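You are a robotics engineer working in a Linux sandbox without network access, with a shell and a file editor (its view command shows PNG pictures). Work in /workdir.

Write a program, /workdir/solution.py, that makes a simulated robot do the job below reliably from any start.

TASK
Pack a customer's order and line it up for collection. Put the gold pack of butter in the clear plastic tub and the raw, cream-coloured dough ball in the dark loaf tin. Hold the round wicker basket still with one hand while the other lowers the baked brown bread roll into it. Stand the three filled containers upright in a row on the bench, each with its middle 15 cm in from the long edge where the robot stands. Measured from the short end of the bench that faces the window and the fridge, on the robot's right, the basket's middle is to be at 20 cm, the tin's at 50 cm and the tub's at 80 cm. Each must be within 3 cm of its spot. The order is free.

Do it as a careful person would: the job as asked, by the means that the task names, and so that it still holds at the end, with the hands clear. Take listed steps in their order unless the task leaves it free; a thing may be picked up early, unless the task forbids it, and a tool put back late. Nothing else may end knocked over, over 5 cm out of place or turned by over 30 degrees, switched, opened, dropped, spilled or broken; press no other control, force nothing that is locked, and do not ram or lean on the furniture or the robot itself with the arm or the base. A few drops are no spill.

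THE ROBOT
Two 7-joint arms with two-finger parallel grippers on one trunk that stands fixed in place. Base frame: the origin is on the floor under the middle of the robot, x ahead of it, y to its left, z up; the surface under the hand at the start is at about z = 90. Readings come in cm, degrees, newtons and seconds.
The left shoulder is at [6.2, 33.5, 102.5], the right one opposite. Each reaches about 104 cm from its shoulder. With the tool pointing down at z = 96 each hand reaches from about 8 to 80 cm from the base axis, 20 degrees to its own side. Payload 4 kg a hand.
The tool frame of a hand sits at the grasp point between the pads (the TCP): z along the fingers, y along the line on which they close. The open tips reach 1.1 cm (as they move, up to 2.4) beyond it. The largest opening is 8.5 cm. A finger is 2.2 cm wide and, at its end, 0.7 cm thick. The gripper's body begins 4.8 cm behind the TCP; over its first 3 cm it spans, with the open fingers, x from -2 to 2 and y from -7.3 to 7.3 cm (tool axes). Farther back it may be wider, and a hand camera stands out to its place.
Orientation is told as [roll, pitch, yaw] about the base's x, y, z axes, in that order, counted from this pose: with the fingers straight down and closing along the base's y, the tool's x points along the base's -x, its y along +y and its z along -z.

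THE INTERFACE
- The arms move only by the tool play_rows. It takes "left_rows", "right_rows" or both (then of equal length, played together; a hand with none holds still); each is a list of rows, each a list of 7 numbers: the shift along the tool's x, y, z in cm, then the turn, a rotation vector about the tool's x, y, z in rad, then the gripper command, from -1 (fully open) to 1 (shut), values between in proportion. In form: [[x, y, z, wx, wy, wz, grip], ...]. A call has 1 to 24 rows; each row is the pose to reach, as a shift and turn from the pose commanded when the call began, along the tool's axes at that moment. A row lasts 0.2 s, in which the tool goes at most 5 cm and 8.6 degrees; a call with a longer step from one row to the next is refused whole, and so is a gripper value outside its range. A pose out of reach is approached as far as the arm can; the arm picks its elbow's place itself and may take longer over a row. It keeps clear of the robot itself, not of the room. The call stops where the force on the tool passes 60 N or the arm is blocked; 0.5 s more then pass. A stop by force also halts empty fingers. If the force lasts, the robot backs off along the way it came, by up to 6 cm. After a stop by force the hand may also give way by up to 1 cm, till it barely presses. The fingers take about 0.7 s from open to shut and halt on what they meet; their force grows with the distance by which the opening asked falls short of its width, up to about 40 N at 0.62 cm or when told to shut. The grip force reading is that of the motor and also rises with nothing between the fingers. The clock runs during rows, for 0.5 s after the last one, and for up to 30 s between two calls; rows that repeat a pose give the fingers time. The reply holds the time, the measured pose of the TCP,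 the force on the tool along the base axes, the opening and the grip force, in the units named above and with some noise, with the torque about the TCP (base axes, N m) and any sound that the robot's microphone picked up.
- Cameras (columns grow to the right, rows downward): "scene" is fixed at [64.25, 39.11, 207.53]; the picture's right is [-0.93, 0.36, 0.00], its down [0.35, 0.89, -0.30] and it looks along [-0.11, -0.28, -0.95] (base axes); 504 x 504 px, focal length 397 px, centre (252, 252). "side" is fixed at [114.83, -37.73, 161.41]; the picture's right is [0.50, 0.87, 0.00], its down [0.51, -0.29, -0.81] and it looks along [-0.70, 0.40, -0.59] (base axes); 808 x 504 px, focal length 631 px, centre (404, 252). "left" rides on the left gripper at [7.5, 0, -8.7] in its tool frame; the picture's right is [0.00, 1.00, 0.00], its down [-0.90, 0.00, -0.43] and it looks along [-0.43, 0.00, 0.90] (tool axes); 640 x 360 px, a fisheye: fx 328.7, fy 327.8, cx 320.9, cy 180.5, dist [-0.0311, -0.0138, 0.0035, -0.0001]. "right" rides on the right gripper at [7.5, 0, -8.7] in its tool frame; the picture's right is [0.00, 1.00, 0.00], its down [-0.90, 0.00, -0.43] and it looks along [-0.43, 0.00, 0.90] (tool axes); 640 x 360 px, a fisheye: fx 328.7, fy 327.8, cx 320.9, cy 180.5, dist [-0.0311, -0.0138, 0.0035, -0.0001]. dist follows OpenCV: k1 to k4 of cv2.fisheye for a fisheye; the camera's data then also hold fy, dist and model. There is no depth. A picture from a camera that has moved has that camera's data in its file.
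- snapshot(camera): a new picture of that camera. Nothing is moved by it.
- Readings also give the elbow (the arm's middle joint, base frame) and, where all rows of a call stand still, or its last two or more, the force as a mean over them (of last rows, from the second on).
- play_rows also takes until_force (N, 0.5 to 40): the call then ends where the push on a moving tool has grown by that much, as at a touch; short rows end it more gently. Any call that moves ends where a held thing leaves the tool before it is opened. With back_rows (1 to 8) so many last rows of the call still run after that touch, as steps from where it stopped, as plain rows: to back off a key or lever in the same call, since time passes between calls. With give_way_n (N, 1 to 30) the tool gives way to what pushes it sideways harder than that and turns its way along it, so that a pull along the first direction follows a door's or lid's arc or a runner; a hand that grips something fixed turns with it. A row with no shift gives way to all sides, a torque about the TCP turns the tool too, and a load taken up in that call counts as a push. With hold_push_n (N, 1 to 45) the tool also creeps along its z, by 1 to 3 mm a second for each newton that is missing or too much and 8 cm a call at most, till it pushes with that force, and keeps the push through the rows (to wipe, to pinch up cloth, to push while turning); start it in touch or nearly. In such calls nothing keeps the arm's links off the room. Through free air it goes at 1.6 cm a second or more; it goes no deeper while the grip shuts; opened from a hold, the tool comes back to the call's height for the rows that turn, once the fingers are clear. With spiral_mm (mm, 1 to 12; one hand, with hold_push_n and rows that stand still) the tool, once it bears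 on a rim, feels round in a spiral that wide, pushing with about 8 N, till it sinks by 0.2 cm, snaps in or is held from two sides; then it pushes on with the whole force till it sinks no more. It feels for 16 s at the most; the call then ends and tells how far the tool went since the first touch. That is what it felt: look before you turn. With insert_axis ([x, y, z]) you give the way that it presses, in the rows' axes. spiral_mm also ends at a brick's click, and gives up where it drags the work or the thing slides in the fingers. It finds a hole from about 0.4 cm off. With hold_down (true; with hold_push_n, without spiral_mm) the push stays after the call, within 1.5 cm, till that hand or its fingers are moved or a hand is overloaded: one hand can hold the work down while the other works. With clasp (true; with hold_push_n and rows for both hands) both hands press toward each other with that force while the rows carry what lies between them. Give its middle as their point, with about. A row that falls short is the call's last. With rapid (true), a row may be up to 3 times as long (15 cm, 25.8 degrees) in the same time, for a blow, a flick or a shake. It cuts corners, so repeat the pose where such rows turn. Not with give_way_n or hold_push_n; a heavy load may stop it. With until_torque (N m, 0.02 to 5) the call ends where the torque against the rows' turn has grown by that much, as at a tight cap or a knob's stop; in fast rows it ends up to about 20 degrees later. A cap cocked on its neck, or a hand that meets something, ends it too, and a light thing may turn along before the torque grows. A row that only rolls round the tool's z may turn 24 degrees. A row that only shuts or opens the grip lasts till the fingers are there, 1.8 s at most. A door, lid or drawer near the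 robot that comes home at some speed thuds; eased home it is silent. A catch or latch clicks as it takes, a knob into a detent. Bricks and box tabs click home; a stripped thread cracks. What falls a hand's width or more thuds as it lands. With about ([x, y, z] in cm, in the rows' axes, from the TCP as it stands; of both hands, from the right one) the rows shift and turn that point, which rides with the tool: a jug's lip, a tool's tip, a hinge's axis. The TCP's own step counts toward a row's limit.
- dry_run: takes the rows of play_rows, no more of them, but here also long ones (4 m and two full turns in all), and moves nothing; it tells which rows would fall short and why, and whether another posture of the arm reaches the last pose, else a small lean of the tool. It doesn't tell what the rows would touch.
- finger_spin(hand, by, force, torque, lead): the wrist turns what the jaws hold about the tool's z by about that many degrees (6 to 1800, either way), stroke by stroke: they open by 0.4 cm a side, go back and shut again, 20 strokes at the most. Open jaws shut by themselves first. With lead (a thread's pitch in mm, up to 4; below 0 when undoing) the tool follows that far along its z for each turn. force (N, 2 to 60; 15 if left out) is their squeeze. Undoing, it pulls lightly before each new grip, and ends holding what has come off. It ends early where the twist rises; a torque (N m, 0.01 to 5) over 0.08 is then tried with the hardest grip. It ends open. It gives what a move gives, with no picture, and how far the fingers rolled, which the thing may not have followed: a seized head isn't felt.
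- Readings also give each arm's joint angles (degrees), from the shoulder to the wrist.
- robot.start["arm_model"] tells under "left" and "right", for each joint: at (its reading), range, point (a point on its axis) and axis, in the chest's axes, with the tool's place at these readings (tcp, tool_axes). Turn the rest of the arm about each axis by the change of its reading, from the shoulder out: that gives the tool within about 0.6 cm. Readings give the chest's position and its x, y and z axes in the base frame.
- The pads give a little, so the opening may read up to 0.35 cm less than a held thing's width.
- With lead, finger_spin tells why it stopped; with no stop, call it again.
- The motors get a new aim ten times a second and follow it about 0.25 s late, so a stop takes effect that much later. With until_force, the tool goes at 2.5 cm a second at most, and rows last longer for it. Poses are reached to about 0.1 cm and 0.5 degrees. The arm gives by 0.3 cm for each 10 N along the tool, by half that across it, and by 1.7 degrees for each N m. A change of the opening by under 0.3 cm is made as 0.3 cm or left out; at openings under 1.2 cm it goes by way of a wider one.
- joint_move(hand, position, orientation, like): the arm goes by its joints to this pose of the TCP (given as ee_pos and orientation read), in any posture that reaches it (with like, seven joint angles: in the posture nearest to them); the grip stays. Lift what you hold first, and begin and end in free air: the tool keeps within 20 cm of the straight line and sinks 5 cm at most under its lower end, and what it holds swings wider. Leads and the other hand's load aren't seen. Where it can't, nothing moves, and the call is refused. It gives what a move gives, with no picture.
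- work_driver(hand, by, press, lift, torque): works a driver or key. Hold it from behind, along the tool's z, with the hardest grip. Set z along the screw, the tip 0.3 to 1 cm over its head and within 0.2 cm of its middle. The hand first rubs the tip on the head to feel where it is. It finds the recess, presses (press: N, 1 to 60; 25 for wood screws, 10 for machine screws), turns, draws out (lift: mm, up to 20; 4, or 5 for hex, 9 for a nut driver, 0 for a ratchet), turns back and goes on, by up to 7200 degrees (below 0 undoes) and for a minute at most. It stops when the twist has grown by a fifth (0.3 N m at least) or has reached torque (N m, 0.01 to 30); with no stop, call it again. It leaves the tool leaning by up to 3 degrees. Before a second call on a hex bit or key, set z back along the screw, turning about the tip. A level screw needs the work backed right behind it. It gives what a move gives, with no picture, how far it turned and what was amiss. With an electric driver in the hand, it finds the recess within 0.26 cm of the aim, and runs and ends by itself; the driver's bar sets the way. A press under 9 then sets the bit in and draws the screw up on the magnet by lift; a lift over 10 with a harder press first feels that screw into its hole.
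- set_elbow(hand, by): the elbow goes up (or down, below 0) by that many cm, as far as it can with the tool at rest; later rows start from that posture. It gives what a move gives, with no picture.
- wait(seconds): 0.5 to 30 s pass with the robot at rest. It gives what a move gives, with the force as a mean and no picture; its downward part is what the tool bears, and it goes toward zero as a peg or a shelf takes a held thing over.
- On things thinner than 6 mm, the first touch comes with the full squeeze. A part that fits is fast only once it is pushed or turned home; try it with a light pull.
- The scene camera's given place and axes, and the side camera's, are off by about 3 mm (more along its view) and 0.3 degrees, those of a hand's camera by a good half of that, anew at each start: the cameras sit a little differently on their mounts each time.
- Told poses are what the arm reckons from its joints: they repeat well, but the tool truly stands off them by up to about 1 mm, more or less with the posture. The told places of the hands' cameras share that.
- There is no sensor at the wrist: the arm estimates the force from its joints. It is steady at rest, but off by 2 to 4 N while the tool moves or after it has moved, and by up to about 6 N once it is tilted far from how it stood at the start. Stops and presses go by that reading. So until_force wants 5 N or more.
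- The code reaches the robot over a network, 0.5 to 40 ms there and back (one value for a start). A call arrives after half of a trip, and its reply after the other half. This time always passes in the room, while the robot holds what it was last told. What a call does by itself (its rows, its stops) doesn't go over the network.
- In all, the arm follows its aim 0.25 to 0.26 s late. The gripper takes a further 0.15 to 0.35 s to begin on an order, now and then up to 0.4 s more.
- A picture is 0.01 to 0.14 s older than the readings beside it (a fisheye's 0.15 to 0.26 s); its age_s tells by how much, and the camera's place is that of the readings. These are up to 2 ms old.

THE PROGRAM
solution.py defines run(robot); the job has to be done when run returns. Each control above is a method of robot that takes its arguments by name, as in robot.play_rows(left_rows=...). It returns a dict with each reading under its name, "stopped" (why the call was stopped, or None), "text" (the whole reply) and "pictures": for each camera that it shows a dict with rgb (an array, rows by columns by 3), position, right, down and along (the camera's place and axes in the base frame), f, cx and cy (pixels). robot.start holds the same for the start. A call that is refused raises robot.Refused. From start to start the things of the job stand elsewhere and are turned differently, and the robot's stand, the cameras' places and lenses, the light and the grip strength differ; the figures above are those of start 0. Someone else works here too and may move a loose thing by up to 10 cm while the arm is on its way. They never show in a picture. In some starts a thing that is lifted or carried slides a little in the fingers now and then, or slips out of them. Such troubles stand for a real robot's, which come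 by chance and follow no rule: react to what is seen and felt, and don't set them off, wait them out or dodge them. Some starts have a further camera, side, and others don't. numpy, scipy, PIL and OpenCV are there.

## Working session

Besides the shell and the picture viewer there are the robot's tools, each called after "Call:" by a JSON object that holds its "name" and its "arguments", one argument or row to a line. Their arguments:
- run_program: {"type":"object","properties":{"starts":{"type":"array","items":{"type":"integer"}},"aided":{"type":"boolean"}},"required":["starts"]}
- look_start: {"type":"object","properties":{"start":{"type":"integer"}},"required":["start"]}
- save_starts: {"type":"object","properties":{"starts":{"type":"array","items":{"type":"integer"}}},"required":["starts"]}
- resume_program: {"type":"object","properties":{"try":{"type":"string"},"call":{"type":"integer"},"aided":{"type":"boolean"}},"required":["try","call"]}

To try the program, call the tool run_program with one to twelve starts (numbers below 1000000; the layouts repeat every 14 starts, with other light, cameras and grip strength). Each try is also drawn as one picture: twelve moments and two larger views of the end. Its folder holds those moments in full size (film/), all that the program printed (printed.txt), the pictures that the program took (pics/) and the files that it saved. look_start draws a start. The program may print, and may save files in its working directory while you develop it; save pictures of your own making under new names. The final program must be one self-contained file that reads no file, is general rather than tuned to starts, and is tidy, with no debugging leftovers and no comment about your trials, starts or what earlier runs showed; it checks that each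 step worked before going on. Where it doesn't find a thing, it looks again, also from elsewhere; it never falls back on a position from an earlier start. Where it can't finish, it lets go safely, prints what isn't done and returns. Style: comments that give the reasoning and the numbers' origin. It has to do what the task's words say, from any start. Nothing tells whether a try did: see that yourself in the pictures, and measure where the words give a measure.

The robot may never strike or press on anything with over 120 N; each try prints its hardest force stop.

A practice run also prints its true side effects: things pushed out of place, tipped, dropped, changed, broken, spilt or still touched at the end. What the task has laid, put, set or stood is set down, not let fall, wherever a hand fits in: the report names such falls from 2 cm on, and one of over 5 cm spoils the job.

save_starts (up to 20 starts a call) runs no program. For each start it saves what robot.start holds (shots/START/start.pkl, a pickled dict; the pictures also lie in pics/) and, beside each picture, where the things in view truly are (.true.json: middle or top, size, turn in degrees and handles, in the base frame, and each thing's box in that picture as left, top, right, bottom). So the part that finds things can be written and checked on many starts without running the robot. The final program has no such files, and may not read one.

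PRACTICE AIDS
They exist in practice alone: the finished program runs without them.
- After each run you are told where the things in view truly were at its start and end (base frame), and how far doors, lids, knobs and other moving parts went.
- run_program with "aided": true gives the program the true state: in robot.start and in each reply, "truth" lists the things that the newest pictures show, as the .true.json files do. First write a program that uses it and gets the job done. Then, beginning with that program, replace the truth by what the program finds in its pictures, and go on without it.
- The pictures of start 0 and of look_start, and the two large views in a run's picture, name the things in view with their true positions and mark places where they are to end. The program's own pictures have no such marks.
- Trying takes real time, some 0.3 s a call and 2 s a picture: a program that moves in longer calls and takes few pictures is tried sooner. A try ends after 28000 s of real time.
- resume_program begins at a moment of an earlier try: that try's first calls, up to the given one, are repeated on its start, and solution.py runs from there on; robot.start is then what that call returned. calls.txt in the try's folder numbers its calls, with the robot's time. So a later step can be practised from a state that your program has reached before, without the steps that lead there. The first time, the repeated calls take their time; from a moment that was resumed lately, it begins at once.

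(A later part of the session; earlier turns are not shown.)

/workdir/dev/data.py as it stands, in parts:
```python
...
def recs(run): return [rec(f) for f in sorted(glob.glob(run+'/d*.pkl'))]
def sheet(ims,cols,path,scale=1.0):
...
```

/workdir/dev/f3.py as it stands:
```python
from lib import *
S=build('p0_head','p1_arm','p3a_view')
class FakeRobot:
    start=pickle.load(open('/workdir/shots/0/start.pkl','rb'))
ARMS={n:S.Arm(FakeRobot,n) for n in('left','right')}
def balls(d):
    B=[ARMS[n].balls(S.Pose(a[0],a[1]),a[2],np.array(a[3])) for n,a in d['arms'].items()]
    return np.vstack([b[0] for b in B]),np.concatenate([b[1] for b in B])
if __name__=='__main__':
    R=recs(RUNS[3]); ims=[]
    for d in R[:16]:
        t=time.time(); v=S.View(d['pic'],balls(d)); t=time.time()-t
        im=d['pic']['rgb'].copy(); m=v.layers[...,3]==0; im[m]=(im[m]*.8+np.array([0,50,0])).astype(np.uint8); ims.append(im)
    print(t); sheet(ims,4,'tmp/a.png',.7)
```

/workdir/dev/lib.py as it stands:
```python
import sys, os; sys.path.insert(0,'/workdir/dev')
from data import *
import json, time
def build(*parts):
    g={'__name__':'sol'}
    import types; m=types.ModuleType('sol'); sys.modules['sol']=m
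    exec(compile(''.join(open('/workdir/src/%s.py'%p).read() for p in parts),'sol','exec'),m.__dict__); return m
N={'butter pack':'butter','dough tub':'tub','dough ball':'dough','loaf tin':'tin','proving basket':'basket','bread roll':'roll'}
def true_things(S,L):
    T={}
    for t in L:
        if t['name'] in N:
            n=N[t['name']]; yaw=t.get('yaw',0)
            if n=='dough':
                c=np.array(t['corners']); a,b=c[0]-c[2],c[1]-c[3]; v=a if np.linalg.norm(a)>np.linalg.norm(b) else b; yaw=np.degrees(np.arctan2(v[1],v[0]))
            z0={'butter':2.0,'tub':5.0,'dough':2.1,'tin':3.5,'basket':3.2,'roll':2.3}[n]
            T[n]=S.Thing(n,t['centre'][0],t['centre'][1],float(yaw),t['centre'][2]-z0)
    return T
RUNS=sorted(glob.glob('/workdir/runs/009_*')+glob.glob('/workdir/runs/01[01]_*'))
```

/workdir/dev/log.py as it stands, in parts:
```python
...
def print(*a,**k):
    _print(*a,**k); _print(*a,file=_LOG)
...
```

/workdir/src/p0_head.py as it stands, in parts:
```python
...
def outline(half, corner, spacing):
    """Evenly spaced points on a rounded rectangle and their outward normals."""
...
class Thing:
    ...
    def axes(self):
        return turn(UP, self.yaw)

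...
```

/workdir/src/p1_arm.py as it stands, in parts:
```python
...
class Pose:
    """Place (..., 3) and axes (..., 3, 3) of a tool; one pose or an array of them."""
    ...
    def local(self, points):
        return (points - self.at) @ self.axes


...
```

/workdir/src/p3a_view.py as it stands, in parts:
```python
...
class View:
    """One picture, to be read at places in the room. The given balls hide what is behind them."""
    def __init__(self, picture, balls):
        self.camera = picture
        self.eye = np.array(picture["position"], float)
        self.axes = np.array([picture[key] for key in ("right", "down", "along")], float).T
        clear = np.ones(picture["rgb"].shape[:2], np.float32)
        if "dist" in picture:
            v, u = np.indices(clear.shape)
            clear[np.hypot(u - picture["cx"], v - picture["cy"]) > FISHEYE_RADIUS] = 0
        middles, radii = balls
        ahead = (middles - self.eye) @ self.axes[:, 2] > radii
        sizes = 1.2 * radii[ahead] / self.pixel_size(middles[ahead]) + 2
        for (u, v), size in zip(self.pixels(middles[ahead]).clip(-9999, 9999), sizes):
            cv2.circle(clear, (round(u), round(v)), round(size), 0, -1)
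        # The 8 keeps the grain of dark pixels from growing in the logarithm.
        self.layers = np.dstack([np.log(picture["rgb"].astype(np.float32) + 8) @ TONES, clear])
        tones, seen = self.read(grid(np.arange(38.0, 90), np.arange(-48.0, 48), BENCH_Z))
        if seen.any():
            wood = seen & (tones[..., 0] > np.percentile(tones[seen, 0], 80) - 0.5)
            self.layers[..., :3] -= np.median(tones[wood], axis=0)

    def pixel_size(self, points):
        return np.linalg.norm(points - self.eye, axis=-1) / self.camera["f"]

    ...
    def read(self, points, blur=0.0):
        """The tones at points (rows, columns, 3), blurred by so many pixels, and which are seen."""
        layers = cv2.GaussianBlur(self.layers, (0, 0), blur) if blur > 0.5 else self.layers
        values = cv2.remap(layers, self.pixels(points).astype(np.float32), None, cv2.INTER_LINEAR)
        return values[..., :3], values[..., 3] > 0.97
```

View /workdir/tmp/a.png

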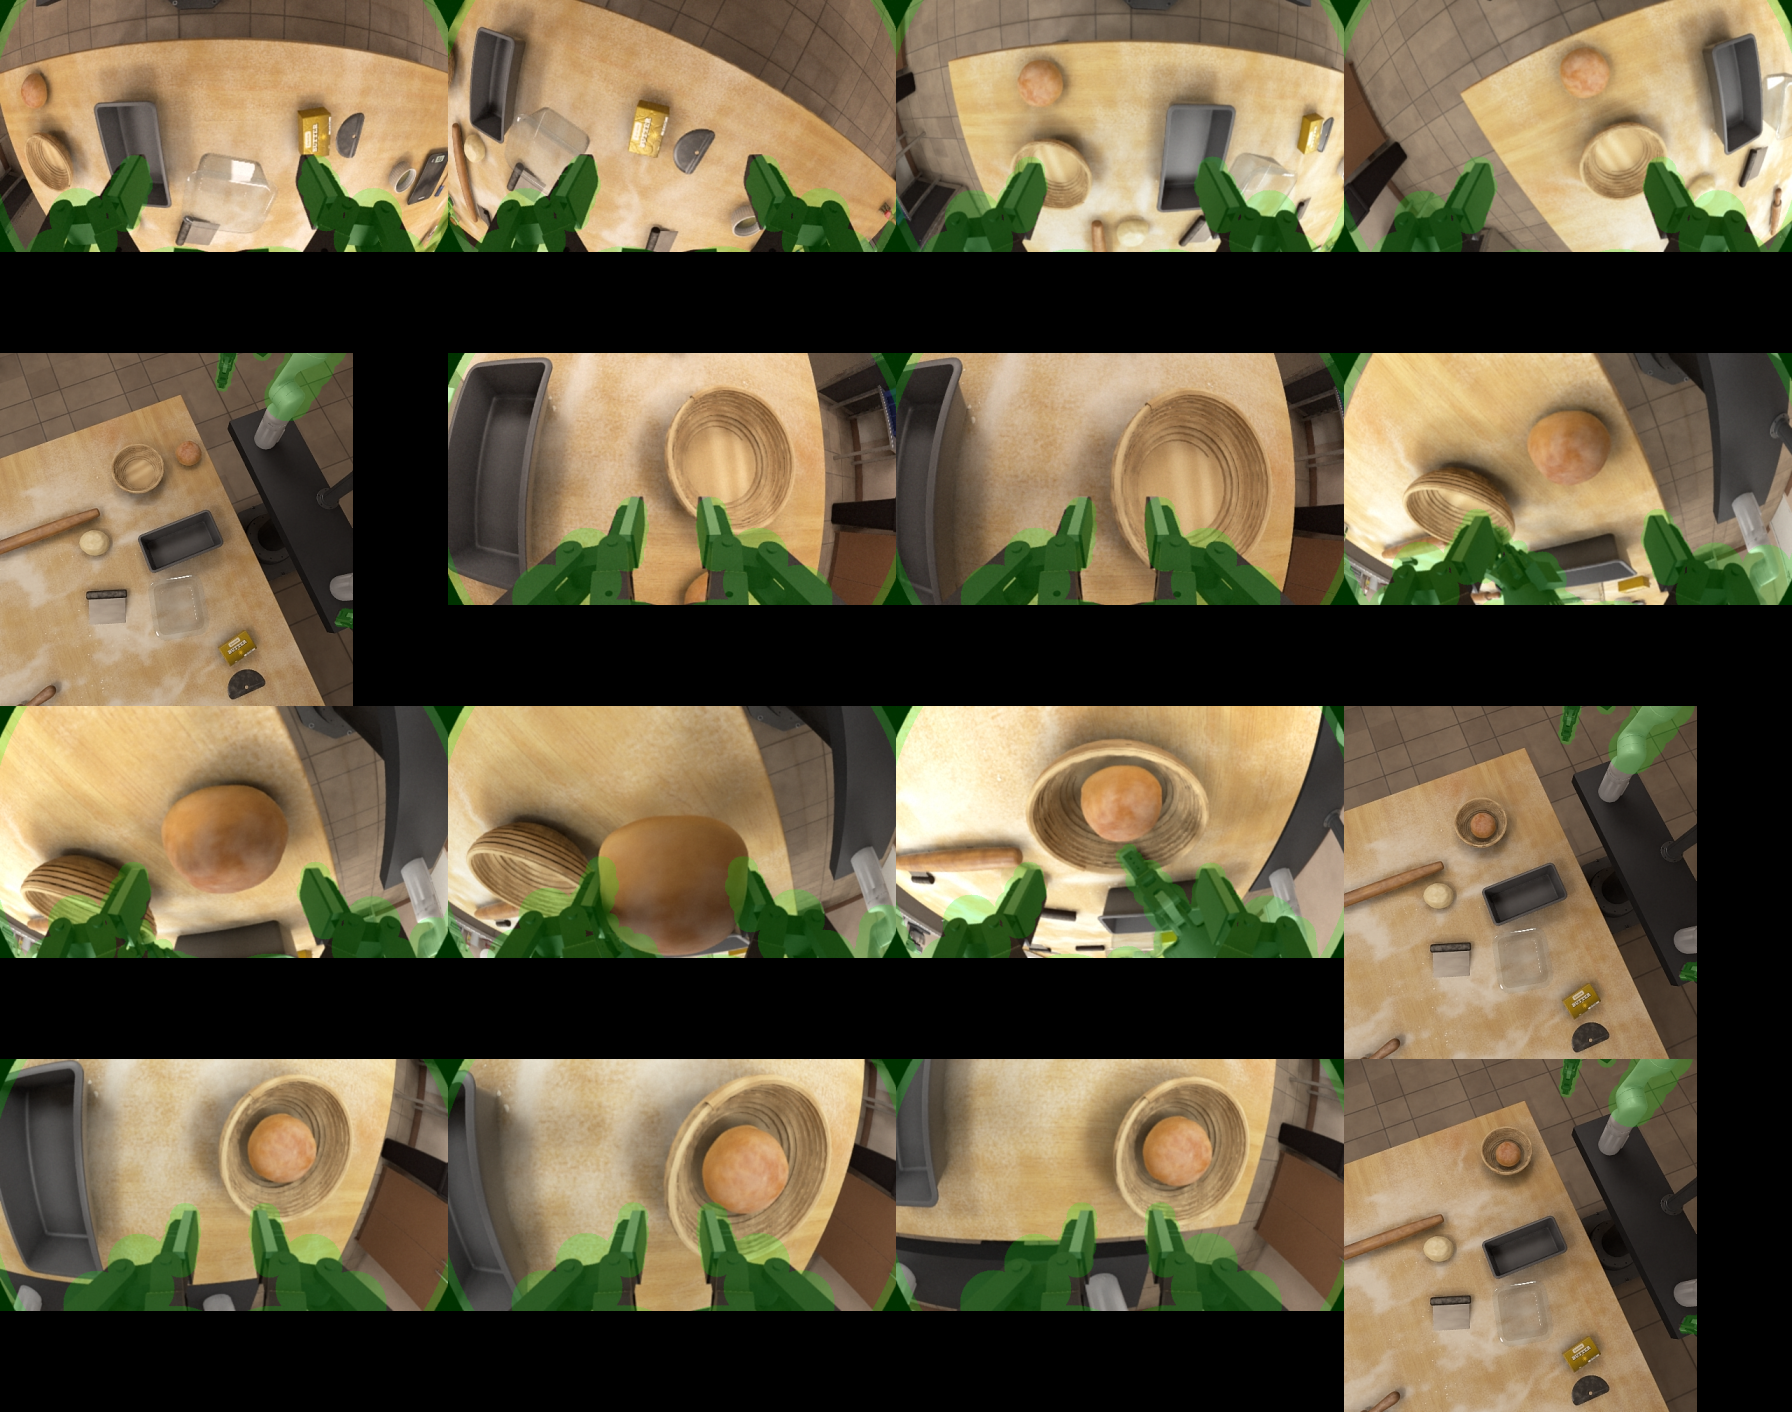

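```bash
cd /workdir && sed -i 's/sizes = 1.2 \* radii\[ahead\] \/ self.pixel_size(middles\[ahead\]) + 2/sizes = 1.3 * radii[ahead] \/ self.pixel_size(middles[ahead]) + 4/' src/p3a_view.py && cat > dev/fit0.py <<'E'
from f3 import *
from scipy import ndimage
from dataclasses import replace
def dome(half,waist,top):
    a=np.radians([-60,-30,0,15,30,45,60,75])
    return [((waist+(top-waist)*np.sin(x)) if x>0 else waist*(1+np.sin(x)),(half[0]*np.cos(x),half[1]*np.cos(x)),half[1]*np.cos(x)) for x in a]
def rings(name,p):
    if name=='tin': return [(p[0],(p[1],p[2]),p[3]),(0,(10,4.5),1)],p[0]
    if name=='tub': return [(p[0],(p[1],p[2]),p[3])],p[0]
    if name=='basket': return [(p[0],(p[1],p[1]),p[1])],p[0]
    if name=='butter': return [(0,(p[1],p[2]),p[3]),(p[0],(p[1],p[2]),p[3])],3.
    if name=='roll': return dome((p[1],p[1]),p[0],p[2]),2.5
    if name=='dough': return dome((p[1],p[2]),p[0],p[3]),2.3
P0={'tin':[6.8,12,6.25,1.3],'tub':[9.6,8.55,7.9,3.],'basket':[6.,8.5],'butter':[4,5,3.1,.3],'roll':[1.7,4.4,5.4],'dough':[1.6,4.7,4.2,4.8]}
W={'tin':(-1,0,-1),'tub':(-1,-1,-1),'basket':(1,0,0),'butter':(0,0,1),'roll':(-.3,3,0),'dough':(1,-3,1.3)}
G={'tin':.3,'tub':.04,'basket':.05,'butter':.3,'roll':.1,'dough':.1}
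_c={}
def body(name,p):
    k=(name,tuple(p))
    if k not in _c:
        R,h=rings(name,p); _c[k]=np.vstack([np.c_[q,np.full(len(q),z)] for z,half,c in R for q in [S.outline(half,c,.5)[0]]]),h
    return _c[k]
def contour(view,t,p,M=96):
    B,h=body(t.name,p); pts=B@t.axes.T+t.base; z=t.foot+h; e=view.eye
    flat=(e+(pts-e)*((z-e[2])/(pts[:,2]-e[2]))[:,None])[:,:2]
    hull=flat[cv2.convexHull(flat.astype(np.float32),returnPoints=False)[:,0]]; hull=np.vstack([hull,hull[:1]])
    al=np.r_[0,np.cumsum(np.linalg.norm(np.diff(hull,axis=0),axis=1))]; at=np.linspace(0,al[-1],M,endpoint=False)
    q=np.stack([np.interp(at,al,c) for c in hull.T],-1); tg=np.roll(q,-1,0)-np.roll(q,1,0); tg/=np.linalg.norm(tg,axis=1)[:,None]
    n=np.c_[tg[:,1],-tg[:,0]]
    return np.c_[q,np.full(M,z)],np.c_[n,np.zeros(M)]
STEP=.07; OFF=np.arange(-40,41)*STEP
def profiles(view,t,p):
    q,n=contour(view,t,p,288); tones,seen=view.read(q[:,None]+OFF[:,None]*n[:,None])
    tones=ndimage.uniform_filter1d(tones,3,axis=0,mode='wrap')[::3]; seen=ndimage.minimum_filter(seen,(3,7),mode=('wrap','nearest'))[::3]
    return q[::3],n[::3],tones,seen
def respond(view,t,tones,w=None,g0=None,sig=.12):
    s=tones@np.array(W[t.name] if w is None else w,np.float32); g0=g0 or G[t.name]
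    sg=max(sig,.6*view.pixel_size(t.base))/STEP
    if t.name=='basket': sg=np.hypot(sg,.2/STEP); r=-ndimage.gaussian_filter1d(s,sg,axis=1,order=2)*sg**2*2
    else: r=-ndimage.gaussian_filter1d(s,sg,axis=1,order=1)*sg*2.5
    return r/(np.abs(r)+g0)
def fit(view,t,p,reach=1.2,turns=6,**k):
    for it,(rr,tt) in enumerate(((reach,turns),(.3,turns/4))):
        q,n,tones,seen=profiles(view,t,p); r=respond(view,t,tones,**k)*seen
        d=np.linspace(-rr,rr,13); a=np.linspace(-tt,tt,9) if t.name in('tin','tub','butter') else np.linspace(-2*tt,2*tt,5) if t.name=='dough' else np.zeros(1)
        C=np.stack(np.meshgrid(d,d,a,indexing='ij'),-1).reshape(-1,3)
        J=np.c_[n[:,:2],np.radians(np.cross(q-t.base,n)[:,2])]
        u=np.clip(C@J.T/STEP+40,0,79.99); i=u.astype(int); f=u-i; row=np.arange(len(q))
        sc=(r[row,i]*(1-f)+r[row,i+1]*f).mean(1); b=np.argmax(sc-1e-3*np.hypot(C[:,0],C[:,1]))
        t=replace(t,x=t.x+C[b,0],y=t.y+C[b,1],yaw=t.yaw+C[b,2])
    vis=seen[row,i[b]].mean()
    return t,sc[b]/max(vis,1e-3),vis
def cases(name,tags=('inspect',)):
    out=[]
    for run in RUNS:
        for d in recs(run):
            if d['tag'] in tags and (d['name']==name or d['tag']!='inspect'):
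                T=true_things(S,d['truth'])
                if name not in T: continue
                t=T[name]; B=balls(d); held=False
                for k in('butter','dough','roll'):
                    if k in T and k!=name and T[k].foot>91.5:
                        B=np.vstack([B[0],T[k].hull(),T[k].base+[0,0,2.5]]),np.r_[B[1],np.full(len(T[k].hull()),1.),3.2]; held=True
                out.append((S.View(d['pic'],B),t,d['file'][14:],held,d))
    return out
if __name__=='__main__':
    from scipy.optimize import minimize
    name=sys.argv[1]; C=cases(name); p=P0[name]
    def ev(p,verbose=False,**k):
        E=[]
        for v,t,f,held,d in C:
            o,s,vis=fit(v,t,p,**k); a=d['arms'][d['cam']][1]; e=o.base-t.base; to=(t.base-v.eye); to=to[:2]/to[2]
            E.append([e[0],e[1],o.yaw-t.yaw,s,vis,e@a[:,0],e@a[:,1],e[:2]@to/max(to@to,.05)])
            if verbose and (np.hypot(*e[:2])>.55 or abs(o.yaw-t.yaw)>2.5 and name!='dough' or s<.25): print(f,held,np.round(E[-1],2))
        return np.array(E)
    E=ev(p,True); print(len(E),'mean',E.mean(0).round(2),'sd',E.std(0).round(2))
    C=[c for c,e in zip(C,E) if np.hypot(e[0],e[1])<.7][::2]
    for rnd in range(2):
        for i in range(len(p)):
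            res=[]
            for dv in(-.2,-.1,0,.1,.2):
                q=list(p); q[i]+=dv*(2 if (i==0 or i==3) else 1)
                if i==3 and q[i]<=0: continue
                res.append((ev(q)[:,3].mean(),q))
            p=max(res)[1]
        E=ev(p); print(np.round(p,2),'mean',E.mean(0).round(2),'sd',E.std(0).round(2))
E
(for n in tin tub basket; do echo == $n; python3 dev/fit0.py $n; done > tmp/o1.txt 2>&1 &  for n in butter roll dough; do echo == $n; python3 dev/fit0.py $n; done > tmp/o2.txt 2>&1; wait); cat tmp/o1.txt tmp/o2.txt | cut -c1-150
```

```text
== tin
009_start1/d017.pkl False [-0.45  0.65 -0.38  0.47  0.71 -0.45 -0.6  -1.3 ]
009_start1/d018.pkl False [-1.35  0.45  0.75  0.42  0.67 -1.35 -0.42 -1.63]
009_start1/d019.pkl False [ 0.4   0.55 -0.38  0.39  0.69  0.4  -0.51 -0.49]
009_start1/d025.pkl False [ 0.6   0.1  -0.75  0.43  0.88 -0.1  -0.6  -0.01]
009_start1/d029.pkl True [ 0.55 -0.05 -0.38  0.5   0.5   0.05 -0.55  0.23]
010_start12/d017.pkl False [ 0.2  -0.55  1.12  0.47  0.69  0.2   0.51 -0.65]
010_start12/d018.pkl False [-0.15 -0.6  -1.5   0.39  0.61 -0.15  0.56 -0.86]
010_start12/d021.pkl False [ 0.25 -0.75  0.38  0.53  0.97  0.69 -0.25 -1.42]
010_start13/d021.pkl False [ 0.3   0.55 -0.38  0.51  0.94  0.5   0.3  -1.08]
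010_start13/d025.pkl True [ 0.85  0.25 -0.38  0.49  0.46  0.23  0.85  0.68]
010_start2/d021.pkl False [ 0.6  -0.6   0.    0.49  0.88 -0.55  0.6   1.14]
010_start7/d017.pkl False [-0.6   0.85  0.    0.5   0.67 -0.6  -0.79 -1.72]
010_start7/d018.pkl False [ 0.    0.75  0.    0.49  0.59  0.   -0.69 -0.93]
010_start7/d019.pkl False [ 0.6   0.85  0.38  0.42  0.68  0.6  -0.79 -0.77]
010_start7/d021.pkl False [ 0.4   0.5  -0.75  0.44  0.93  0.46  0.4  -0.95]
010_start8/d018.pkl False [ 0.7  -0.05 -0.75  0.41  0.58  0.7   0.05  0.5 ]
010_start8/d019.pkl False [ 0.7  -0.05 -0.38  0.38  0.68  0.7   0.05  0.47]
010_start9/d025.pkl False [ 0.6  -0.45 -0.38  0.44  0.91  0.41 -0.6  -0.84]
010_start9/d029.pkl True [ 0.55 -0.3  -0.38  0.48  0.46  0.27 -0.55  0.76]
011_start10/d031.pkl True [-0.65  0.    0.38  0.32  0.67  0.   -0.65 -0.01]
011_start11/d023.pkl False [-0.45  0.75 -0.75  0.49  0.71 -0.45 -0.7  -1.45]
011_start11/d024.pkl False [-0.95  0.7  -1.5   0.41  0.64 -0.95 -0.65 -1.62]
011_start11/d025.pkl False [ 0.1   0.7  -0.38  0.41  0.69  0.1  -0.65 -0.95]
011_start11/d031.pkl True [0.8  0.   0.   0.38 0.66 0.01 0.8  0.02]
011_start14/d023.pkl False [-0.8  -0.35  0.38  0.47  0.68 -0.8   0.32 -1.13]
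011_start14/d024.pkl False [-0.75 -0.25 -0.38  0.5   0.62 -0.75  0.23 -0.91]
011_start14/d034.pkl False [ 0.7  -0.4   0.38  0.45  0.91  0.37 -0.7  -0.68]
011_start22/d034.pkl False [ 0.55 -0.35  1.12  0.39  0.85 -0.33  0.55 -0.57]
011_start22/d038.pkl True [ 0.5  -0.25  1.12  0.42  0.66 -0.24  0.5  -0.44]
011_start23/d023.pkl False [-0.6   0.65  0.    0.49  0.7  -0.6  -0.6  -1.39]
011_start23/d024.pkl False [-1.    0.55  1.5   0.49  0.65 -1.   -0.51 -1.46]
011_start3/d024.pkl False [ 0.95  0.25 -0.75  0.41  0.7   0.95 -0.23  0.86]
011_start4/d023.pkl False [-0.55 -0.4  -0.38  0.49  0.68 -0.55  0.37 -1.02]
011_start4/d024.pkl False [-0.8  -0.55 -0.75  0.52  0.64 -0.8   0.51 -1.32]
011_start4/d031.pkl True [ 0.5  -0.85  0.38  0.5   0.4  -0.78  0.5  -2.17]
011_start47/d023.pkl False [-1.2   0.4   1.12  0.4   0.73 -1.2  -0.37 -1.52]
011_start47/d034.pkl False [ 0.8   0.45  0.38  0.48  0.92  0.41  0.8  -0.73]
011_start47/d038.pkl True [0.9  0.35 0.38 0.49 0.48 0.32 0.9  1.03]
011_start5/d023.pkl False [-1.    0.35  0.75  0.34  0.73 -1.   -0.32 -1.29]
011_start5/d024.pkl False [-0.85  0.25  0.38  0.31  0.64 -0.85 -0.23 -0.99]
011_start5/d025.pkl False [ 0.8  -0.75  0.    0.3   0.68  0.8   0.69  1.75]
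011_start5/d034.pkl False [ 0.65  0.    0.    0.42  0.9  -0.    0.65  0.09]
011_start59/d023.pkl False [-0.85 -0.3  -1.12  0.45  0.7  -0.85  0.28 -1.1 ]
011_start59/d025.pkl False [-1.25  0.05 -0.38  0.31  0.73 -1.25 -0.05 -0.89]
011_start59/d027.pkl False [ 0.4   0.4   0.    0.46  0.92  0.37  0.4  -0.78]
011_start6/d023.pkl False [-0.55  0.5   0.38  0.48  0.68 -0.55 -0.46 -1.16]
011_start6/d024.pkl False [-0.55  0.5   0.38  0.51  0.64 -0.55 -0.46 -1.04]
011_start6/d025.pkl False [ 0.15  0.55  0.38  0.41  0.69  0.15 -0.51 -0.7 ]
011_start6/d031.pkl True [ 0.25 -0.6   0.    0.55  0.4  -0.55  0.25 -1.53]
94 mean [ 0.06  0.08  0.04  0.45  0.68 -0.04 -0.04 -0.36] sd [0.53 0.4  0.63 0.06 0.14 0.49 0.43 0.78]
[ 6.6  11.8   6.25  1.1 ] mean [-0.02  0.07  0.16  0.48  0.67 -0.12 -0.03 -0.67] sd [0.45 0.42 0.6  0.06 0.16 0.44 0.39 0.76]
[ 6.6  11.8   6.25  1.1 ] mean [-0.02  0.07  0.16  0.48  0.67 -0.12 -0.03 -0.67] sd [0.45 0.42 0.6  0.06 0.16 0.44 0.39 0.76]
== tub
009_start1/d021.pkl False [ 1.1  -0.2   0.75  0.42  0.92  0.5  -0.99 -1.27]
009_start1/d022.pkl False [ 1.05 -0.2  -0.75  0.5   0.81  0.48 -0.95 -0.88]
009_start1/d023.pkl False [ 0.65 -0.45  0.75  0.49  0.91  0.45 -0.64 -0.63]
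009_start1/d032.pkl False [ 0.45 -0.35 -0.38  0.39  0.83  0.45  0.35  1.56]
009_start1/d036.pkl True [ 0.45 -0.4  -0.75  0.5   0.61  0.45  0.4   1.41]
010_start12/d028.pkl False [-1.1   0.5   2.62  0.35  0.8  -0.5   1.1  -1.76]
010_start12/d032.pkl True [-0.6  -0.45  0.    0.38  0.65  0.45  0.6   1.42]
010_start12/d035.pkl False [ 0.65  0.4   1.5   0.5   0.91  0.4   0.64 -0.72]
010_start12/d036.pkl False [ 0.8   0.4   1.5   0.6   0.82  0.4   0.79 -0.77]
010_start12/d037.pkl False [ 0.6   0.4   1.5   0.5   0.92  0.4   0.59 -0.62]
010_start13/d028.pkl False [ 0.    0.3   2.62  0.38  0.81 -0.29  0.   -0.27]
010_start13/d035.pkl False [ 0.65  0.05  0.75  0.47  0.92  0.05  0.64 -1.19]
010_start13/d036.pkl False [ 0.9  -0.05  0.75  0.61  0.81 -0.05  0.89 -1.44]
010_start13/d037.pkl False [ 0.45 -0.4  -1.12  0.5   0.91 -0.4   0.45 -1.41]
010_start2/d035.pkl False [ 0.9   0.    2.62  0.41  0.9  -0.19 -0.87 -2.  ]
010_start2/d036.pkl False [ 0.4  -0.4   0.75  0.56  0.81  0.3  -0.47 -0.36]
010_start7/d028.pkl False [ 0.8  -0.1  -2.62  0.42  0.92  0.1  -0.79 -1.38]
010_start7/d029.pkl False [ 0.6  -0.3   0.38  0.49  0.81  0.3  -0.59 -0.59]
010_start7/d032.pkl False [-0.4  -0.4  -1.5   0.39  0.82  0.38  0.4   0.37]
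010_start7/d039.pkl False [ 0.7   0.15  0.75  0.47  0.92  0.15  0.69 -1.17]
010_start7/d040.pkl False [ 0.85  0.    0.75  0.56  0.81 -0.    0.84 -1.32]
010_start7/d041.pkl False [ 0.65  0.3   1.12  0.49  0.92  0.3   0.64 -0.86]
010_start8/d021.pkl False [ 0.25 -1.2  -1.5   0.36  0.91 -1.2   0.25 -2.07]
010_start8/d022.pkl False [ 0.65  0.3   1.5   0.51  0.81  0.3   0.65 -0.64]
010_start9/d021.pkl False [ 0.7  -0.2   0.    0.35  0.91  0.09 -0.72 -1.31]
011_start10/d041.pkl True [-0.55 -0.15  0.    0.44  0.66  0.49  0.29  1.58]
011_start10/d045.pkl False [ 0.8   0.05 -0.75  0.37  0.81  0.54 -0.59 -0.25]
011_start10/d046.pkl False [-1.25  0.55  0.75  0.41  0.9  -1.25 -0.55 -2.92]
011_start11/d037.pkl False [-0.6   0.15 -1.88  0.37  0.81 -0.36 -0.5  -1.21]
011_start11/d041.pkl True [ 0.05  0.75  0.    0.49  0.6   0.52 -0.54  2.1 ]
011_start11/d044.pkl False [ 1.15  0.1  -2.25  0.38  0.92  0.67 -0.93 -0.89]
011_start11/d045.pkl False [ 1.1   0.2  -1.12  0.37  0.81  0.56 -0.96 -0.83]
011_start11/d046.pkl False [ 0.5  -0.4   0.38  0.48  0.91  0.4  -0.49 -0.42]
011_start14/d027.pkl False [ 0.65  0.75 -1.5   0.4   0.9  -0.76 -0.63 -2.36]
011_start14/d028.pkl False [ 0.6  -0.2   0.    0.54  0.81  0.19 -0.6  -0.71]
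011_start14/d041.pkl False [-0.5  -0.35  2.25  0.5   0.68 -0.5   0.35 -0.92]
011_start14/d046.pkl False [ 0.2   0.15  6.38  0.41  0.91 -0.15 -0.2  -0.61]
011_start14/d047.pkl False [ 0.55 -0.05  0.75  0.56  0.81  0.05 -0.54 -0.81]
011_start22/d027.pkl False [ 0.45  0.35  0.75  0.39  0.92  0.35  0.45 -0.41]
011_start22/d028.pkl False [0.75 1.05 0.75 0.43 0.83 1.05 0.74 0.07]
011_start22/d029.pkl False [ 0.45 -0.35  1.88  0.43  0.91 -0.35  0.44 -1.31]
011_start22/d045.pkl True [ 0.55 -0.4   0.    0.49  0.57  0.4  -0.55  1.28]
011_start23/d027.pkl False [ 0.85  0.1   0.75  0.5   0.9  -0.23 -0.82 -1.95]
011_start23/d028.pkl False [ 0.95 -0.65 -0.75  0.54  0.81  0.49 -1.03 -0.98]
011_start23/d029.pkl False [ 1.05 -0.5  -0.75  0.48  0.91  0.5  -1.04 -1.36]
011_start23/d041.pkl False [ 0.5  -0.5   1.12  0.35  0.84  0.5   0.5   1.74]
011_start23/d045.pkl True [ 0.25 -0.5  -0.38  0.54  0.57  0.25  0.5   0.81]
011_start3/d040.pkl True [ 0.45 -0.35  0.75  0.43  0.65  0.46  0.33  1.48]
011_start3/d043.pkl False [ 1.05 -0.4  -0.38  0.41  0.91  0.36 -1.05 -1.57]
011_start3/d044.pkl False [ 1.   -0.45 -1.12  0.48  0.81  0.41 -1.01 -1.06]
011_start35/d037.pkl False [ 0.6   0.25  0.    0.44  0.92 -0.25 -0.59 -1.49]
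011_start35/d038.pkl False [ 0.9  -0.2   0.75  0.49  0.81  0.2  -0.89 -1.15]
011_start35/d051.pkl False [ 0.7   0.15  0.75  0.44  0.92  0.15  0.69 -1.16]
011_start35/d052.pkl False [ 0.55 -0.1   1.12  0.55  0.81 -0.1   0.54 -0.96]
011_start4/d037.pkl False [ 0.55 -0.65 -0.38  0.31  0.8  -0.61  0.59 -2.19]
011_start4/d045.pkl False [ 0.85  0.1   0.75  0.58  0.81  0.16  0.83 -1.12]
011_start47/d027.pkl False [ 1.05  0.15  1.5   0.43  0.91 -0.55 -0.9  -2.58]
011_start47/d028.pkl False [ 0.45 -0.35  0.38  0.44  0.81  0.15 -0.54 -0.68]
011_start5/d027.pkl False [ 0.6  -1.   -1.5   0.44  0.92  0.69 -0.93 -0.87]
011_start5/d028.pkl False [ 0.75 -0.15 -0.38  0.45  0.81 -0.15 -0.74 -1.38]
011_start5/d041.pkl False [-0.9  -0.4   0.38  0.42  0.81 -0.9   0.4  -3.09]
011_start5/d049.pkl False [-0.95 -0.55  1.12  0.44  0.8  -0.95  0.55 -3.29]
011_start5/d053.pkl True [ 0.45  0.5   0.38  0.5   0.57  0.45 -0.5   1.47]
011_start59/d037.pkl False [-0.7   0.4  -0.38  0.35  0.81 -0.71 -0.37 -2.52]
011_start59/d041.pkl False [-0.65  0.35 -0.38  0.36  0.79 -0.66 -0.33 -2.28]
011_start59/d051.pkl False [ 0.55  0.05  0.38  0.42  0.91 -0.07 -0.54 -1.19]
011_start59/d052.pkl False [ 0.7  -0.05 -0.38  0.5   0.81  0.02 -0.69 -1.06]
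011_start6/d055.pkl True [-0.15  0.55  1.5   0.46  0.81 -0.15 -0.55 -1.05]
011_start6/d059.pkl True [-0.2   0.7   0.75  0.4   0.81 -0.2  -0.69 -1.35]
011_start6/d063.pkl True [-0.15  0.55  2.25  0.46  0.81 -0.15 -0.54 -1.05]
011_start6/d071.pkl True [-0.15  0.6   2.25  0.46  0.81 -0.15 -0.59 -1.14]
011_start6/d075.pkl True [-0.2   0.85 -2.62  0.35  0.81 -0.2  -0.84 -1.59]
011_start6/d079.pkl True [-0.2   0.55  1.88  0.42  0.81 -0.2  -0.54 -1.12]
011_start6/d083.pkl True [ 0.05  0.6   0.75  0.4   0.81  0.05 -0.59 -0.86]
011_start6/d084.pkl True [-1.25  0.55 -1.5   0.39  0.91 -1.25 -0.54 -2.9 ]
011_start6/d087.pkl True [-0.15  0.6   1.88  0.45  0.81 -0.15 -0.59 -1.13]
011_start6/d091.pkl True [-0.1   0.6   1.12  0.4   0.8  -0.1  -0.59 -1.07]
011_start6/d095.pkl True [-0.1   0.6   1.88  0.45  0.81 -0.1  -0.59 -1.06]
011_start6/d096.pkl True [-0.4   0.4   1.5   0.47  0.91 -0.4  -0.4  -1.38]
011_start6/d098.pkl True [-0.25  0.25  2.62  0.51  0.9  -0.25 -0.25 -0.85]
011_start6/d099.pkl True [-0.05  0.6   1.88  0.39  0.81 -0.05 -0.59 -1.  ]
011_start6/d103.pkl True [ 0.    0.55  1.5   0.45  0.81 -0.   -0.54 -0.86]
011_start6/d107.pkl True [-0.05  0.55  0.    0.38  0.81 -0.05 -0.54 -0.93]
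011_start6/d115.pkl True [-0.05  0.75  0.38  0.39  0.81 -0.05 -0.74 -1.24]
011_start6/d119.pkl True [-0.1   0.6   1.12  0.47  0.81 -0.1  -0.59 -1.07]
011_start6/d123.pkl True [-0.1   0.55  0.75  0.38  0.81 -0.1  -0.54 -0.99]
011_start6/d127.pkl True [-0.1   0.6   2.25  0.45  0.81 -0.1  -0.59 -1.07]
011_start6/d131.pkl True [-0.1   0.7  -3.    0.34  0.81 -0.1  -0.69 -1.22]
011_start6/d135.pkl True [-0.1   0.7   1.5   0.42  0.81 -0.09 -0.7  -1.21]
011_start6/d136.pkl True [-0.9   0.6   0.75  0.48  0.9  -0.89 -0.61 -2.5 ]
011_start6/d139.pkl True [-0.1   0.6   1.5   0.39  0.81 -0.09 -0.6  -1.05]
011_start6/d143.pkl True [-0.15  0.55  1.88  0.45  0.81 -0.15 -0.54 -1.05]
176 mean [ 0.08  0.11  0.6   0.45  0.83 -0.06 -0.18 -0.7 ] sd [0.49 0.37 1.25 0.07 0.1  0.37 0.47 0.93]
[10.    8.75  7.9   3.4 ] mean [-0.17 -0.05  0.09  0.53  0.83 -0.14  0.04  0.08] sd [0.26 0.24 0.98 0.09 0.11 0.32 0.19 0.6 ]
[10.    8.75  8.    3.6 ] mean [-0.17 -0.04 -0.15  0.55  0.83 -0.15  0.02  0.03] sd [0.29 0.22 0.6  0.1  0.11 0.31 0.2  0.6 ]
== basket
010_start12/d006.pkl False [ 0.55  0.05  0.    0.46  0.9   0.36 -0.4  -0.34]
010_start13/d006.pkl False [ 0.7   0.05  0.    0.59  0.9   0.63 -0.29  0.05]
010_start9/d006.pkl False [ 0.6  -0.35  0.    0.44  0.77 -0.09 -0.67 -1.23]
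011_start11/d016.pkl False [ 0.5   0.6   0.    0.37  0.91 -0.07  0.75  0.71]
011_start11/d017.pkl False [0.45 0.7  0.   0.48 0.82 0.01 0.8  0.72]
011_start23/d017.pkl False [ 0.6  -0.2   0.    0.57  0.75  0.34  0.51 -0.39]
011_start59/d009.pkl False [ 0.2  -0.6   0.    0.57  0.88 -0.47  0.41 -1.  ]
011_start6/d009.pkl False [ 0.8   0.    0.    0.52  1.   -0.63  0.22 -0.43]
011_start6/d010.pkl False [-0.5   0.95  0.    0.44  0.91  0.43  0.75  0.69]
95 mean [ 0.21  0.03  0.    0.65  0.84  0.1   0.01 -0.08] sd [0.22 0.24 0.   0.11 0.06 0.22 0.28 0.39]
[6.4 8.5] mean [ 0.21  0.04  0.    0.69  0.83  0.21 -0.08  0.2 ] sd [0.22 0.23 0.   0.07 0.06 0.21 0.22 0.39]
[6.4 8.5] mean [ 0.21  0.04  0.    0.69  0.83  0.21 -0.08  0.2 ] sd [0.22 0.23 0.   0.07 0.06 0.21 0.22 0.39]
== butter
010_start2/d030.pkl False [ 0.5   0.25 -1.5   0.37  1.    0.53 -0.16  1.96]
010_start8/d033.pkl False [ 0.55  0.15 -2.25  0.41  1.    0.55 -0.16  1.84]
011_start6/d039.pkl False [ 0.2  -0.1  -3.    0.37  1.    0.21 -0.06  0.67]
011_start6/d051.pkl False [ 1.25 -1.5   0.75  0.17  1.    1.86 -0.27  2.09]
011_start6/d052.pkl False [ 1.5  -1.    4.5   0.25  1.    1.57 -0.75  5.95]
62 mean [ 0.17  0.01 -1.22  0.45  1.    0.21 -0.09  0.63] sd [0.29 0.28 0.92 0.06 0.   0.33 0.15 0.91]
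[3.6 4.9 2.9 0.1] mean [-0.05  0.03  1.04  0.6   1.    0.02 -0.02  0.12] sd [0.2  0.2  0.49 0.03 0.   0.15 0.24 0.42]
[3.4 4.9 2.9 0.1] mean [-0.1   0.06  0.94  0.6   1.   -0.08 -0.02 -0.15] sd [0.22 0.2  0.61 0.04 0.   0.17 0.25 0.49]
== roll
010_start12/d009.pkl False [ 0.15 -0.85  0.    0.5   1.   -0.78  0.15 -0.82]
010_start2/d011.pkl False [-0.4  -0.4   0.    0.5   1.    0.42  0.33  0.57]
010_start7/d012.pkl False [ 0.85 -0.9   0.    0.39  1.   -1.05 -0.03 -1.21]
010_start7/d015.pkl False [ 0.9  -0.5   0.    0.26  1.   -0.77  0.2  -0.79]
010_start9/d011.pkl False [ 0.35 -0.65  0.    0.38  1.    0.64 -0.23  0.88]
011_start10/d014.pkl False [ 0.05 -0.8   0.    0.47  1.    0.73  0.09  0.98]
011_start11/d012.pkl False [ 0.2   0.9   0.    0.43  1.   -0.82 -0.2  -0.86]
011_start11/d014.pkl False [-0.8  -1.    0.    0.31  1.    0.77  0.96  1.05]
011_start23/d012.pkl False [ 0.1  -0.65  0.    0.45  1.    0.55 -0.26  0.58]
011_start23/d014.pkl False [ 0.4  -0.45  0.    0.41  1.    0.47 -0.32  0.63]
011_start35/d018.pkl False [ 0.9  -0.75  0.    0.32  1.   -0.9   0.01 -0.93]
011_start4/d012.pkl False [ 0.35  0.7   0.    0.59  1.   -0.71  0.05 -0.76]
011_start4/d014.pkl False [-0.45 -0.35  0.    0.34  1.    0.24  0.5   0.33]
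57 mean [ 0.06 -0.14  0.    0.5   1.    0.    0.02  0.04] sd [0.31 0.38 0.   0.11 0.   0.4  0.21 0.48]
[1.7 4.5 5.6] mean [-0.01 -0.28  0.    0.53  1.    0.2  -0.01  0.24] sd [0.27 0.27 0.   0.1  0.   0.34 0.17 0.41]
[1.3 4.5 5.7] mean [ 0.01 -0.15  0.    0.56  1.    0.11 -0.02  0.12] sd [0.23 0.3  0.   0.11 0.   0.32 0.15 0.37]
== dough
009_start1/d030.pkl False [ 1.05  0.   -4.5   0.53  1.   -0.   -1.05  0.02]
010_start12/d023.pkl False [  0.45  -0.4  -15.     0.62   1.     0.52   0.18   0.52]
010_start12/d026.pkl False [  0.95  -0.45 -15.     0.5    1.     0.41  -0.95  -1.  ]
010_start13/d023.pkl False [  0.6   -0.45 -15.     0.64   1.     0.67   0.17   0.79]
010_start13/d026.pkl False [  0.65   0.55 -15.     0.52   1.     0.5    0.65  -1.  ]
010_start2/d026.pkl False [ 1.    0.1  -7.5   0.52  1.    0.09  1.   -0.15]
010_start8/d030.pkl False [  0.75  -0.85 -15.     0.46   1.    -0.82   0.75  -1.39]
010_start9/d030.pkl False [  0.95  -0.5  -15.     0.54   1.     0.46  -0.95  -0.92]
011_start10/d032.pkl False [  1.2   -0.9  -15.     0.37   1.    -0.87   1.2   -1.43]
011_start11/d028.pkl False [  0.55  -0.25 -13.5    0.57   1.    -0.58  -0.    -1.  ]
011_start11/d032.pkl False [  0.8   -0.9  -15.     0.41   1.    -0.87   0.8   -1.45]
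011_start14/d039.pkl False [  0.85  -0.25 -10.5    0.55   1.     0.23  -0.85  -0.59]
011_start22/d036.pkl False [  0.6   -0.25 -13.5    0.51   1.    -0.62   0.02  -0.82]
011_start22/d039.pkl False [  1.    -1.1  -15.     0.36   1.    -1.06   1.    -1.78]
011_start23/d039.pkl False [ 0.95 -0.45 -9.    0.51  1.    0.41 -0.95 -0.95]
011_start3/d031.pkl False [ 0.7   0.55 15.    0.5   1.    0.5   0.7  -1.1 ]
011_start35/d032.pkl False [ 0.6   0.2  15.    0.48  1.    0.18  0.6  -0.37]
011_start4/d032.pkl False [ 0.7  -0.15 13.5   0.49  1.   -0.14  0.7   0.37]
011_start47/d039.pkl False [ 0.8   0.5  15.    0.57  1.    0.46  0.8  -0.85]
011_start5/d039.pkl False [1.2  0.1  3.   0.48 1.   0.09 1.2  0.08]
011_start59/d032.pkl False [ 0.45  0.35 15.    0.54  1.    0.32  0.45 -0.72]
011_start6/d032.pkl False [ 0.8   0.35  9.    0.55  1.    0.32  0.8  -0.57]
57 mean [  0.44  -0.13 -10.5    0.58   1.     0.09   0.12  -0.36] sd [0.34 0.32 9.06 0.09 0.   0.39 0.49 0.62]
[1.4 4.8 4.1 5.2] mean [  0.26  -0.09 -13.65   0.67   1.     0.11   0.04  -0.29] sd [0.19 0.11 5.22 0.06 0.   0.26 0.17 0.45]
[1.4 4.8 4.1 5.4] mean [  0.24  -0.08 -13.2    0.67   1.     0.12   0.04  -0.26] sd [0.19 0.1  5.4  0.06 0.   0.23 0.17 0.43]
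```

```bash
cd /workdir && cat > dev/f4.py <<'E'
from f3 import *
ims=[]
for run in RUNS[:12]:
    R=recs(run)
    for d in (R[0],R[2]):
        if len(ims)>=24: break
        im=d['pic']['rgb']; a=np.hstack([im[205:285,140:240],im[205:285,400:500]]); a=cv2.resize(a,None,fx=2,fy=2,interpolation=cv2.INTER_NEAREST)
        a[::20]=(a[::20]*.6+np.array([0,100,0])).astype(np.uint8); a[:,::20]=(a[:,::20]*.6+np.array([0,100,0])).astype(np.uint8)
        ims.append(a); p=d['pic']; P=S.Pose(*d['arms'][d['cam']][:2])
        if len(ims)<7: print(P.local(p['position']).round(2),(p['along']@P.axes).round(3),p['f'],p['cx'],p['cy'],p['age_s'],d['arms'][d['cam']][2])
sheet(ims,4,'tmp/a.png')
E
python3 dev/f4.py
```

```text
[ 7.47  0.05 -8.77] [-0.43  -0.002  0.903] 328.7 320.9 180.5 0.186 8.51
[ 7.41  0.04 -8.73] [-0.431 -0.001  0.903] 328.7 320.9 180.5 0.208 8.51
[ 7.48  0.03 -8.75] [-0.43  -0.002  0.903] 328.7 320.9 180.5 0.256 8.51
[ 7.43  0.04 -8.68] [-0.43  -0.002  0.903] 328.7 320.9 180.5 0.19 8.51
[ 7.49  0.01 -8.76] [-0.432 -0.002  0.902] 328.7 320.9 180.5 0.234 8.53
[ 7.43 -0.03 -8.74] [-0.431 -0.001  0.902] 328.7 320.9 180.5 0.243 8.53
```

View /workdir/tmp/a.png

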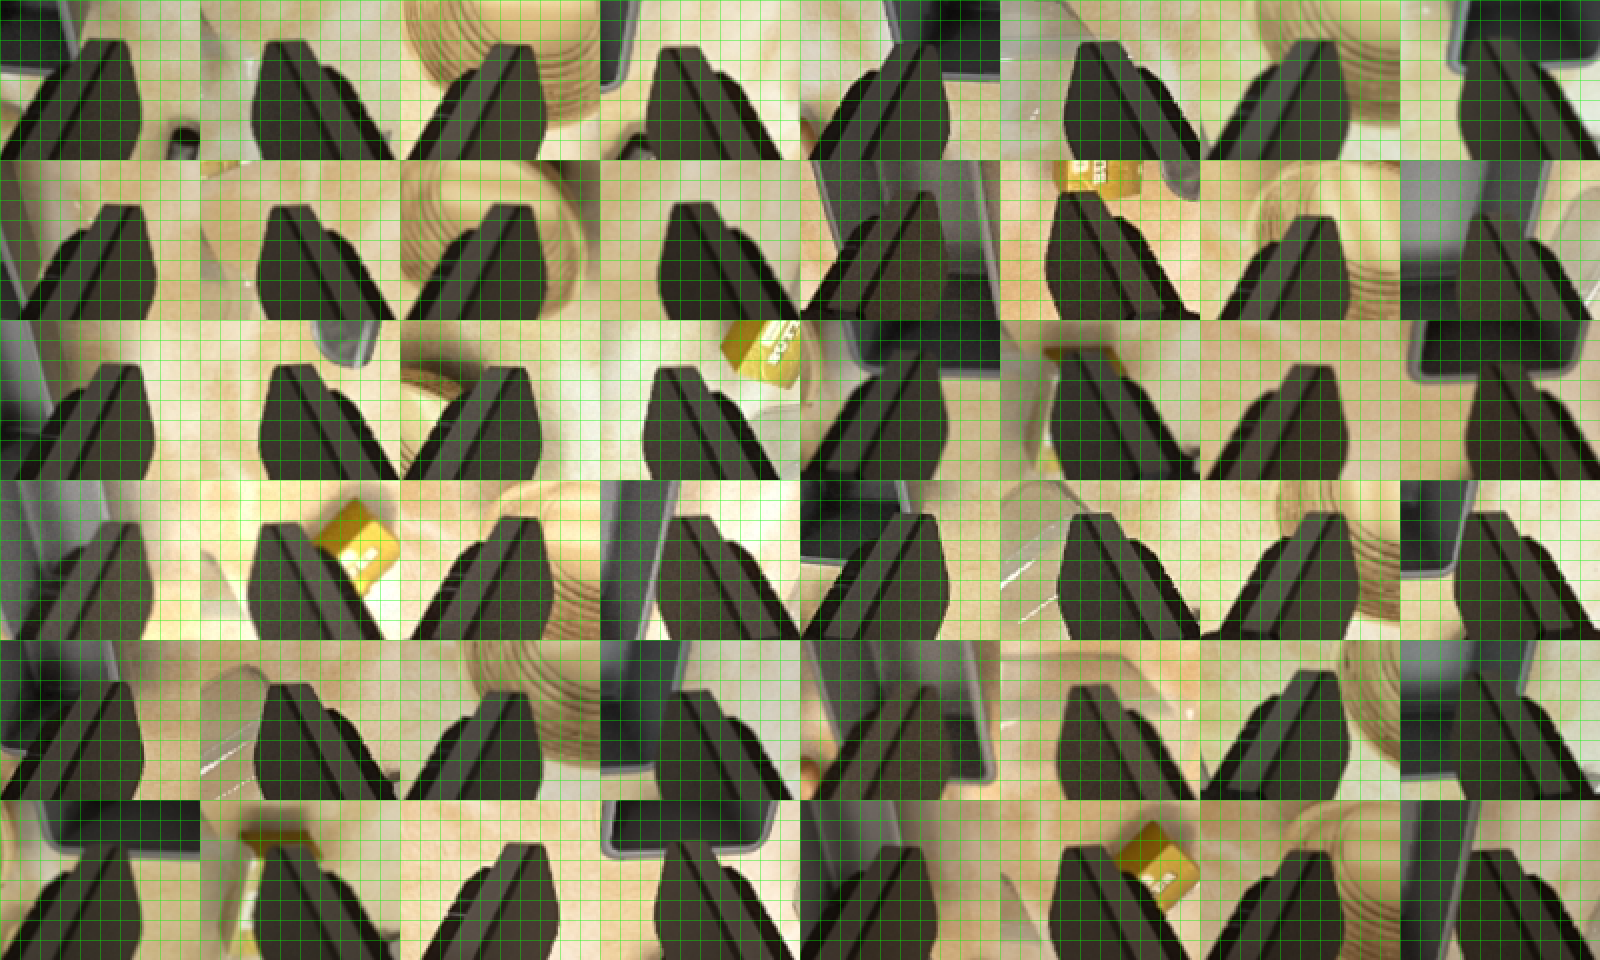

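```bash
cd /workdir && cat > dev/fit1.py <<'E'
from fit0 import *
from scipy.optimize import minimize
name=sys.argv[1]; C=[c for c in cases(name) if not('start6/' in c[2] and int(c[2][-7:-4])>42) and not c[3]]
if name in('roll','dough'): C=[c for c in C if c[1].foot<90.3]
if name=='dough': C=[(c[0],replace(c[1],yaw=-20.),)+c[2:] for c in C]
p0={'tin':[6.7,12,6.25,1.3],'tub':[10,8.75,8,3.5],'basket':[6.2,8.5],'butter':[3.7,4.9,2.95,.2],'roll':[1.5,4.45,5.5],'dough':[1.5,4.75,4.15,5.]}[name]
def score(p,sig):
    if name in('tin','tub','butter') and p[3]<.02: return 0
    s=[]
    for v,t,f,held,d in C[::2 if len(C)>50 else 1]:
        q,n,tones,seen=profiles(v,t,list(p)); r=respond(v,t,tones,sig=sig,g0=3*G[name])*seen; s.append(r[:,40].mean())
    return -np.mean(s)
p=np.array(p0)
for sig in(.25,.15):
    p=minimize(score,p,args=(sig,),method='Nelder-Mead',options=dict(maxfev=70,initial_simplex=np.vstack([p,p+.2*np.eye(len(p))]))).x; print(name,sig,p.round(2))
E=[]
for v,t,f,held,d in C:
    o,s,vis=fit(v,t,list(p)); a=d['arms'][d['cam']][1]; e=o.base-t.base; to=(t.base-v.eye); to=to[:2]/to[2]
    E.append([e[0],e[1],o.yaw-t.yaw,s,vis,e@a[:,0],e@a[:,1],e[:2]@to/max(to@to,.05)])
E=np.array(E); print(len(E),'mean',E.mean(0).round(2),'sd',E.std(0).round(2),'max',np.abs(E).max(0).round(2),'min s',E[:,3].min().round(2))
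E
(for n in tin tub basket; do python3 dev/fit1.py $n; done > tmp/o1.txt 2>&1 &  for n in butter roll dough; do python3 dev/fit1.py $n; done > tmp/o2.txt 2>&1; wait); cat tmp/o1.txt tmp/o2.txt | cut -c1-220
```

```text
tin 0.25 [ 7.52 11.18  5.6   1.46]
tin 0.15 [ 7.57 11.21  5.55  1.36]
75 mean [ 0.09  0.05 -0.03  0.42  0.74  0.05  0.01  0.02] sd [0.47 0.46 0.56 0.06 0.11 0.48 0.44 0.82] max [1.5  0.95 1.88 0.56 1.   1.5  0.83 1.82] min s 0.3
tub 0.25 [10.13  8.69  8.07  3.68]
tub 0.15 [10.04  8.75  8.11  3.79]
84 mean [ 0.03 -0.01  0.08  0.56  0.86  0.06 -0.08  0.07] sd [0.3  0.18 0.79 0.1  0.05 0.25 0.22 0.81] max [1.25 0.55 4.88 0.73 0.92 1.25 0.96 4.33] min s 0.26
basket 0.25 [6.25 8.57]
basket 0.15 [6.2  8.56]
95 mean [ 0.23  0.    0.    0.69  0.83  0.11 -0.04 -0.03] sd [0.23 0.2  0.   0.07 0.06 0.25 0.24 0.39] max [0.75 0.55 0.   0.81 1.   0.71 0.61 1.17] min s 0.42
butter 0.25 [3.61 4.87 3.03 0.25]
butter 0.15 [3.55 4.87 3.08 0.04]
60 mean [ 0.    0.06  0.7   0.51  1.   -0.05 -0.07 -0.12] sd [0.18 0.17 2.32 0.04 0.   0.18 0.16 0.56] max [0.45 0.4  4.5  0.57 1.   0.46 0.44 1.62] min s 0.38
roll 0.25 [1.09 4.57 5.65]
roll 0.15 [1.08 4.51 5.77]
38 mean [ 0.06 -0.09  0.    0.62  1.   -0.01 -0.02 -0.04] sd [0.19 0.24 0.   0.08 0.   0.26 0.12 0.31] max [0.55 0.7  0.   0.73 1.   0.75 0.25 0.87] min s 0.44
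dough 0.25 [1.11 4.63 4.08 5.94]
dough 0.15 [1.03 4.62 4.13 5.98]
38 mean [ 0.23 -0.11 -4.54  0.64  1.    0.23  0.02 -0.02] sd [0.23 0.15 3.53 0.04 0.   0.24 0.12 0.58] max [ 0.75  0.45 12.    0.72  1.    0.79  0.36  1.46] min s 0.49
```

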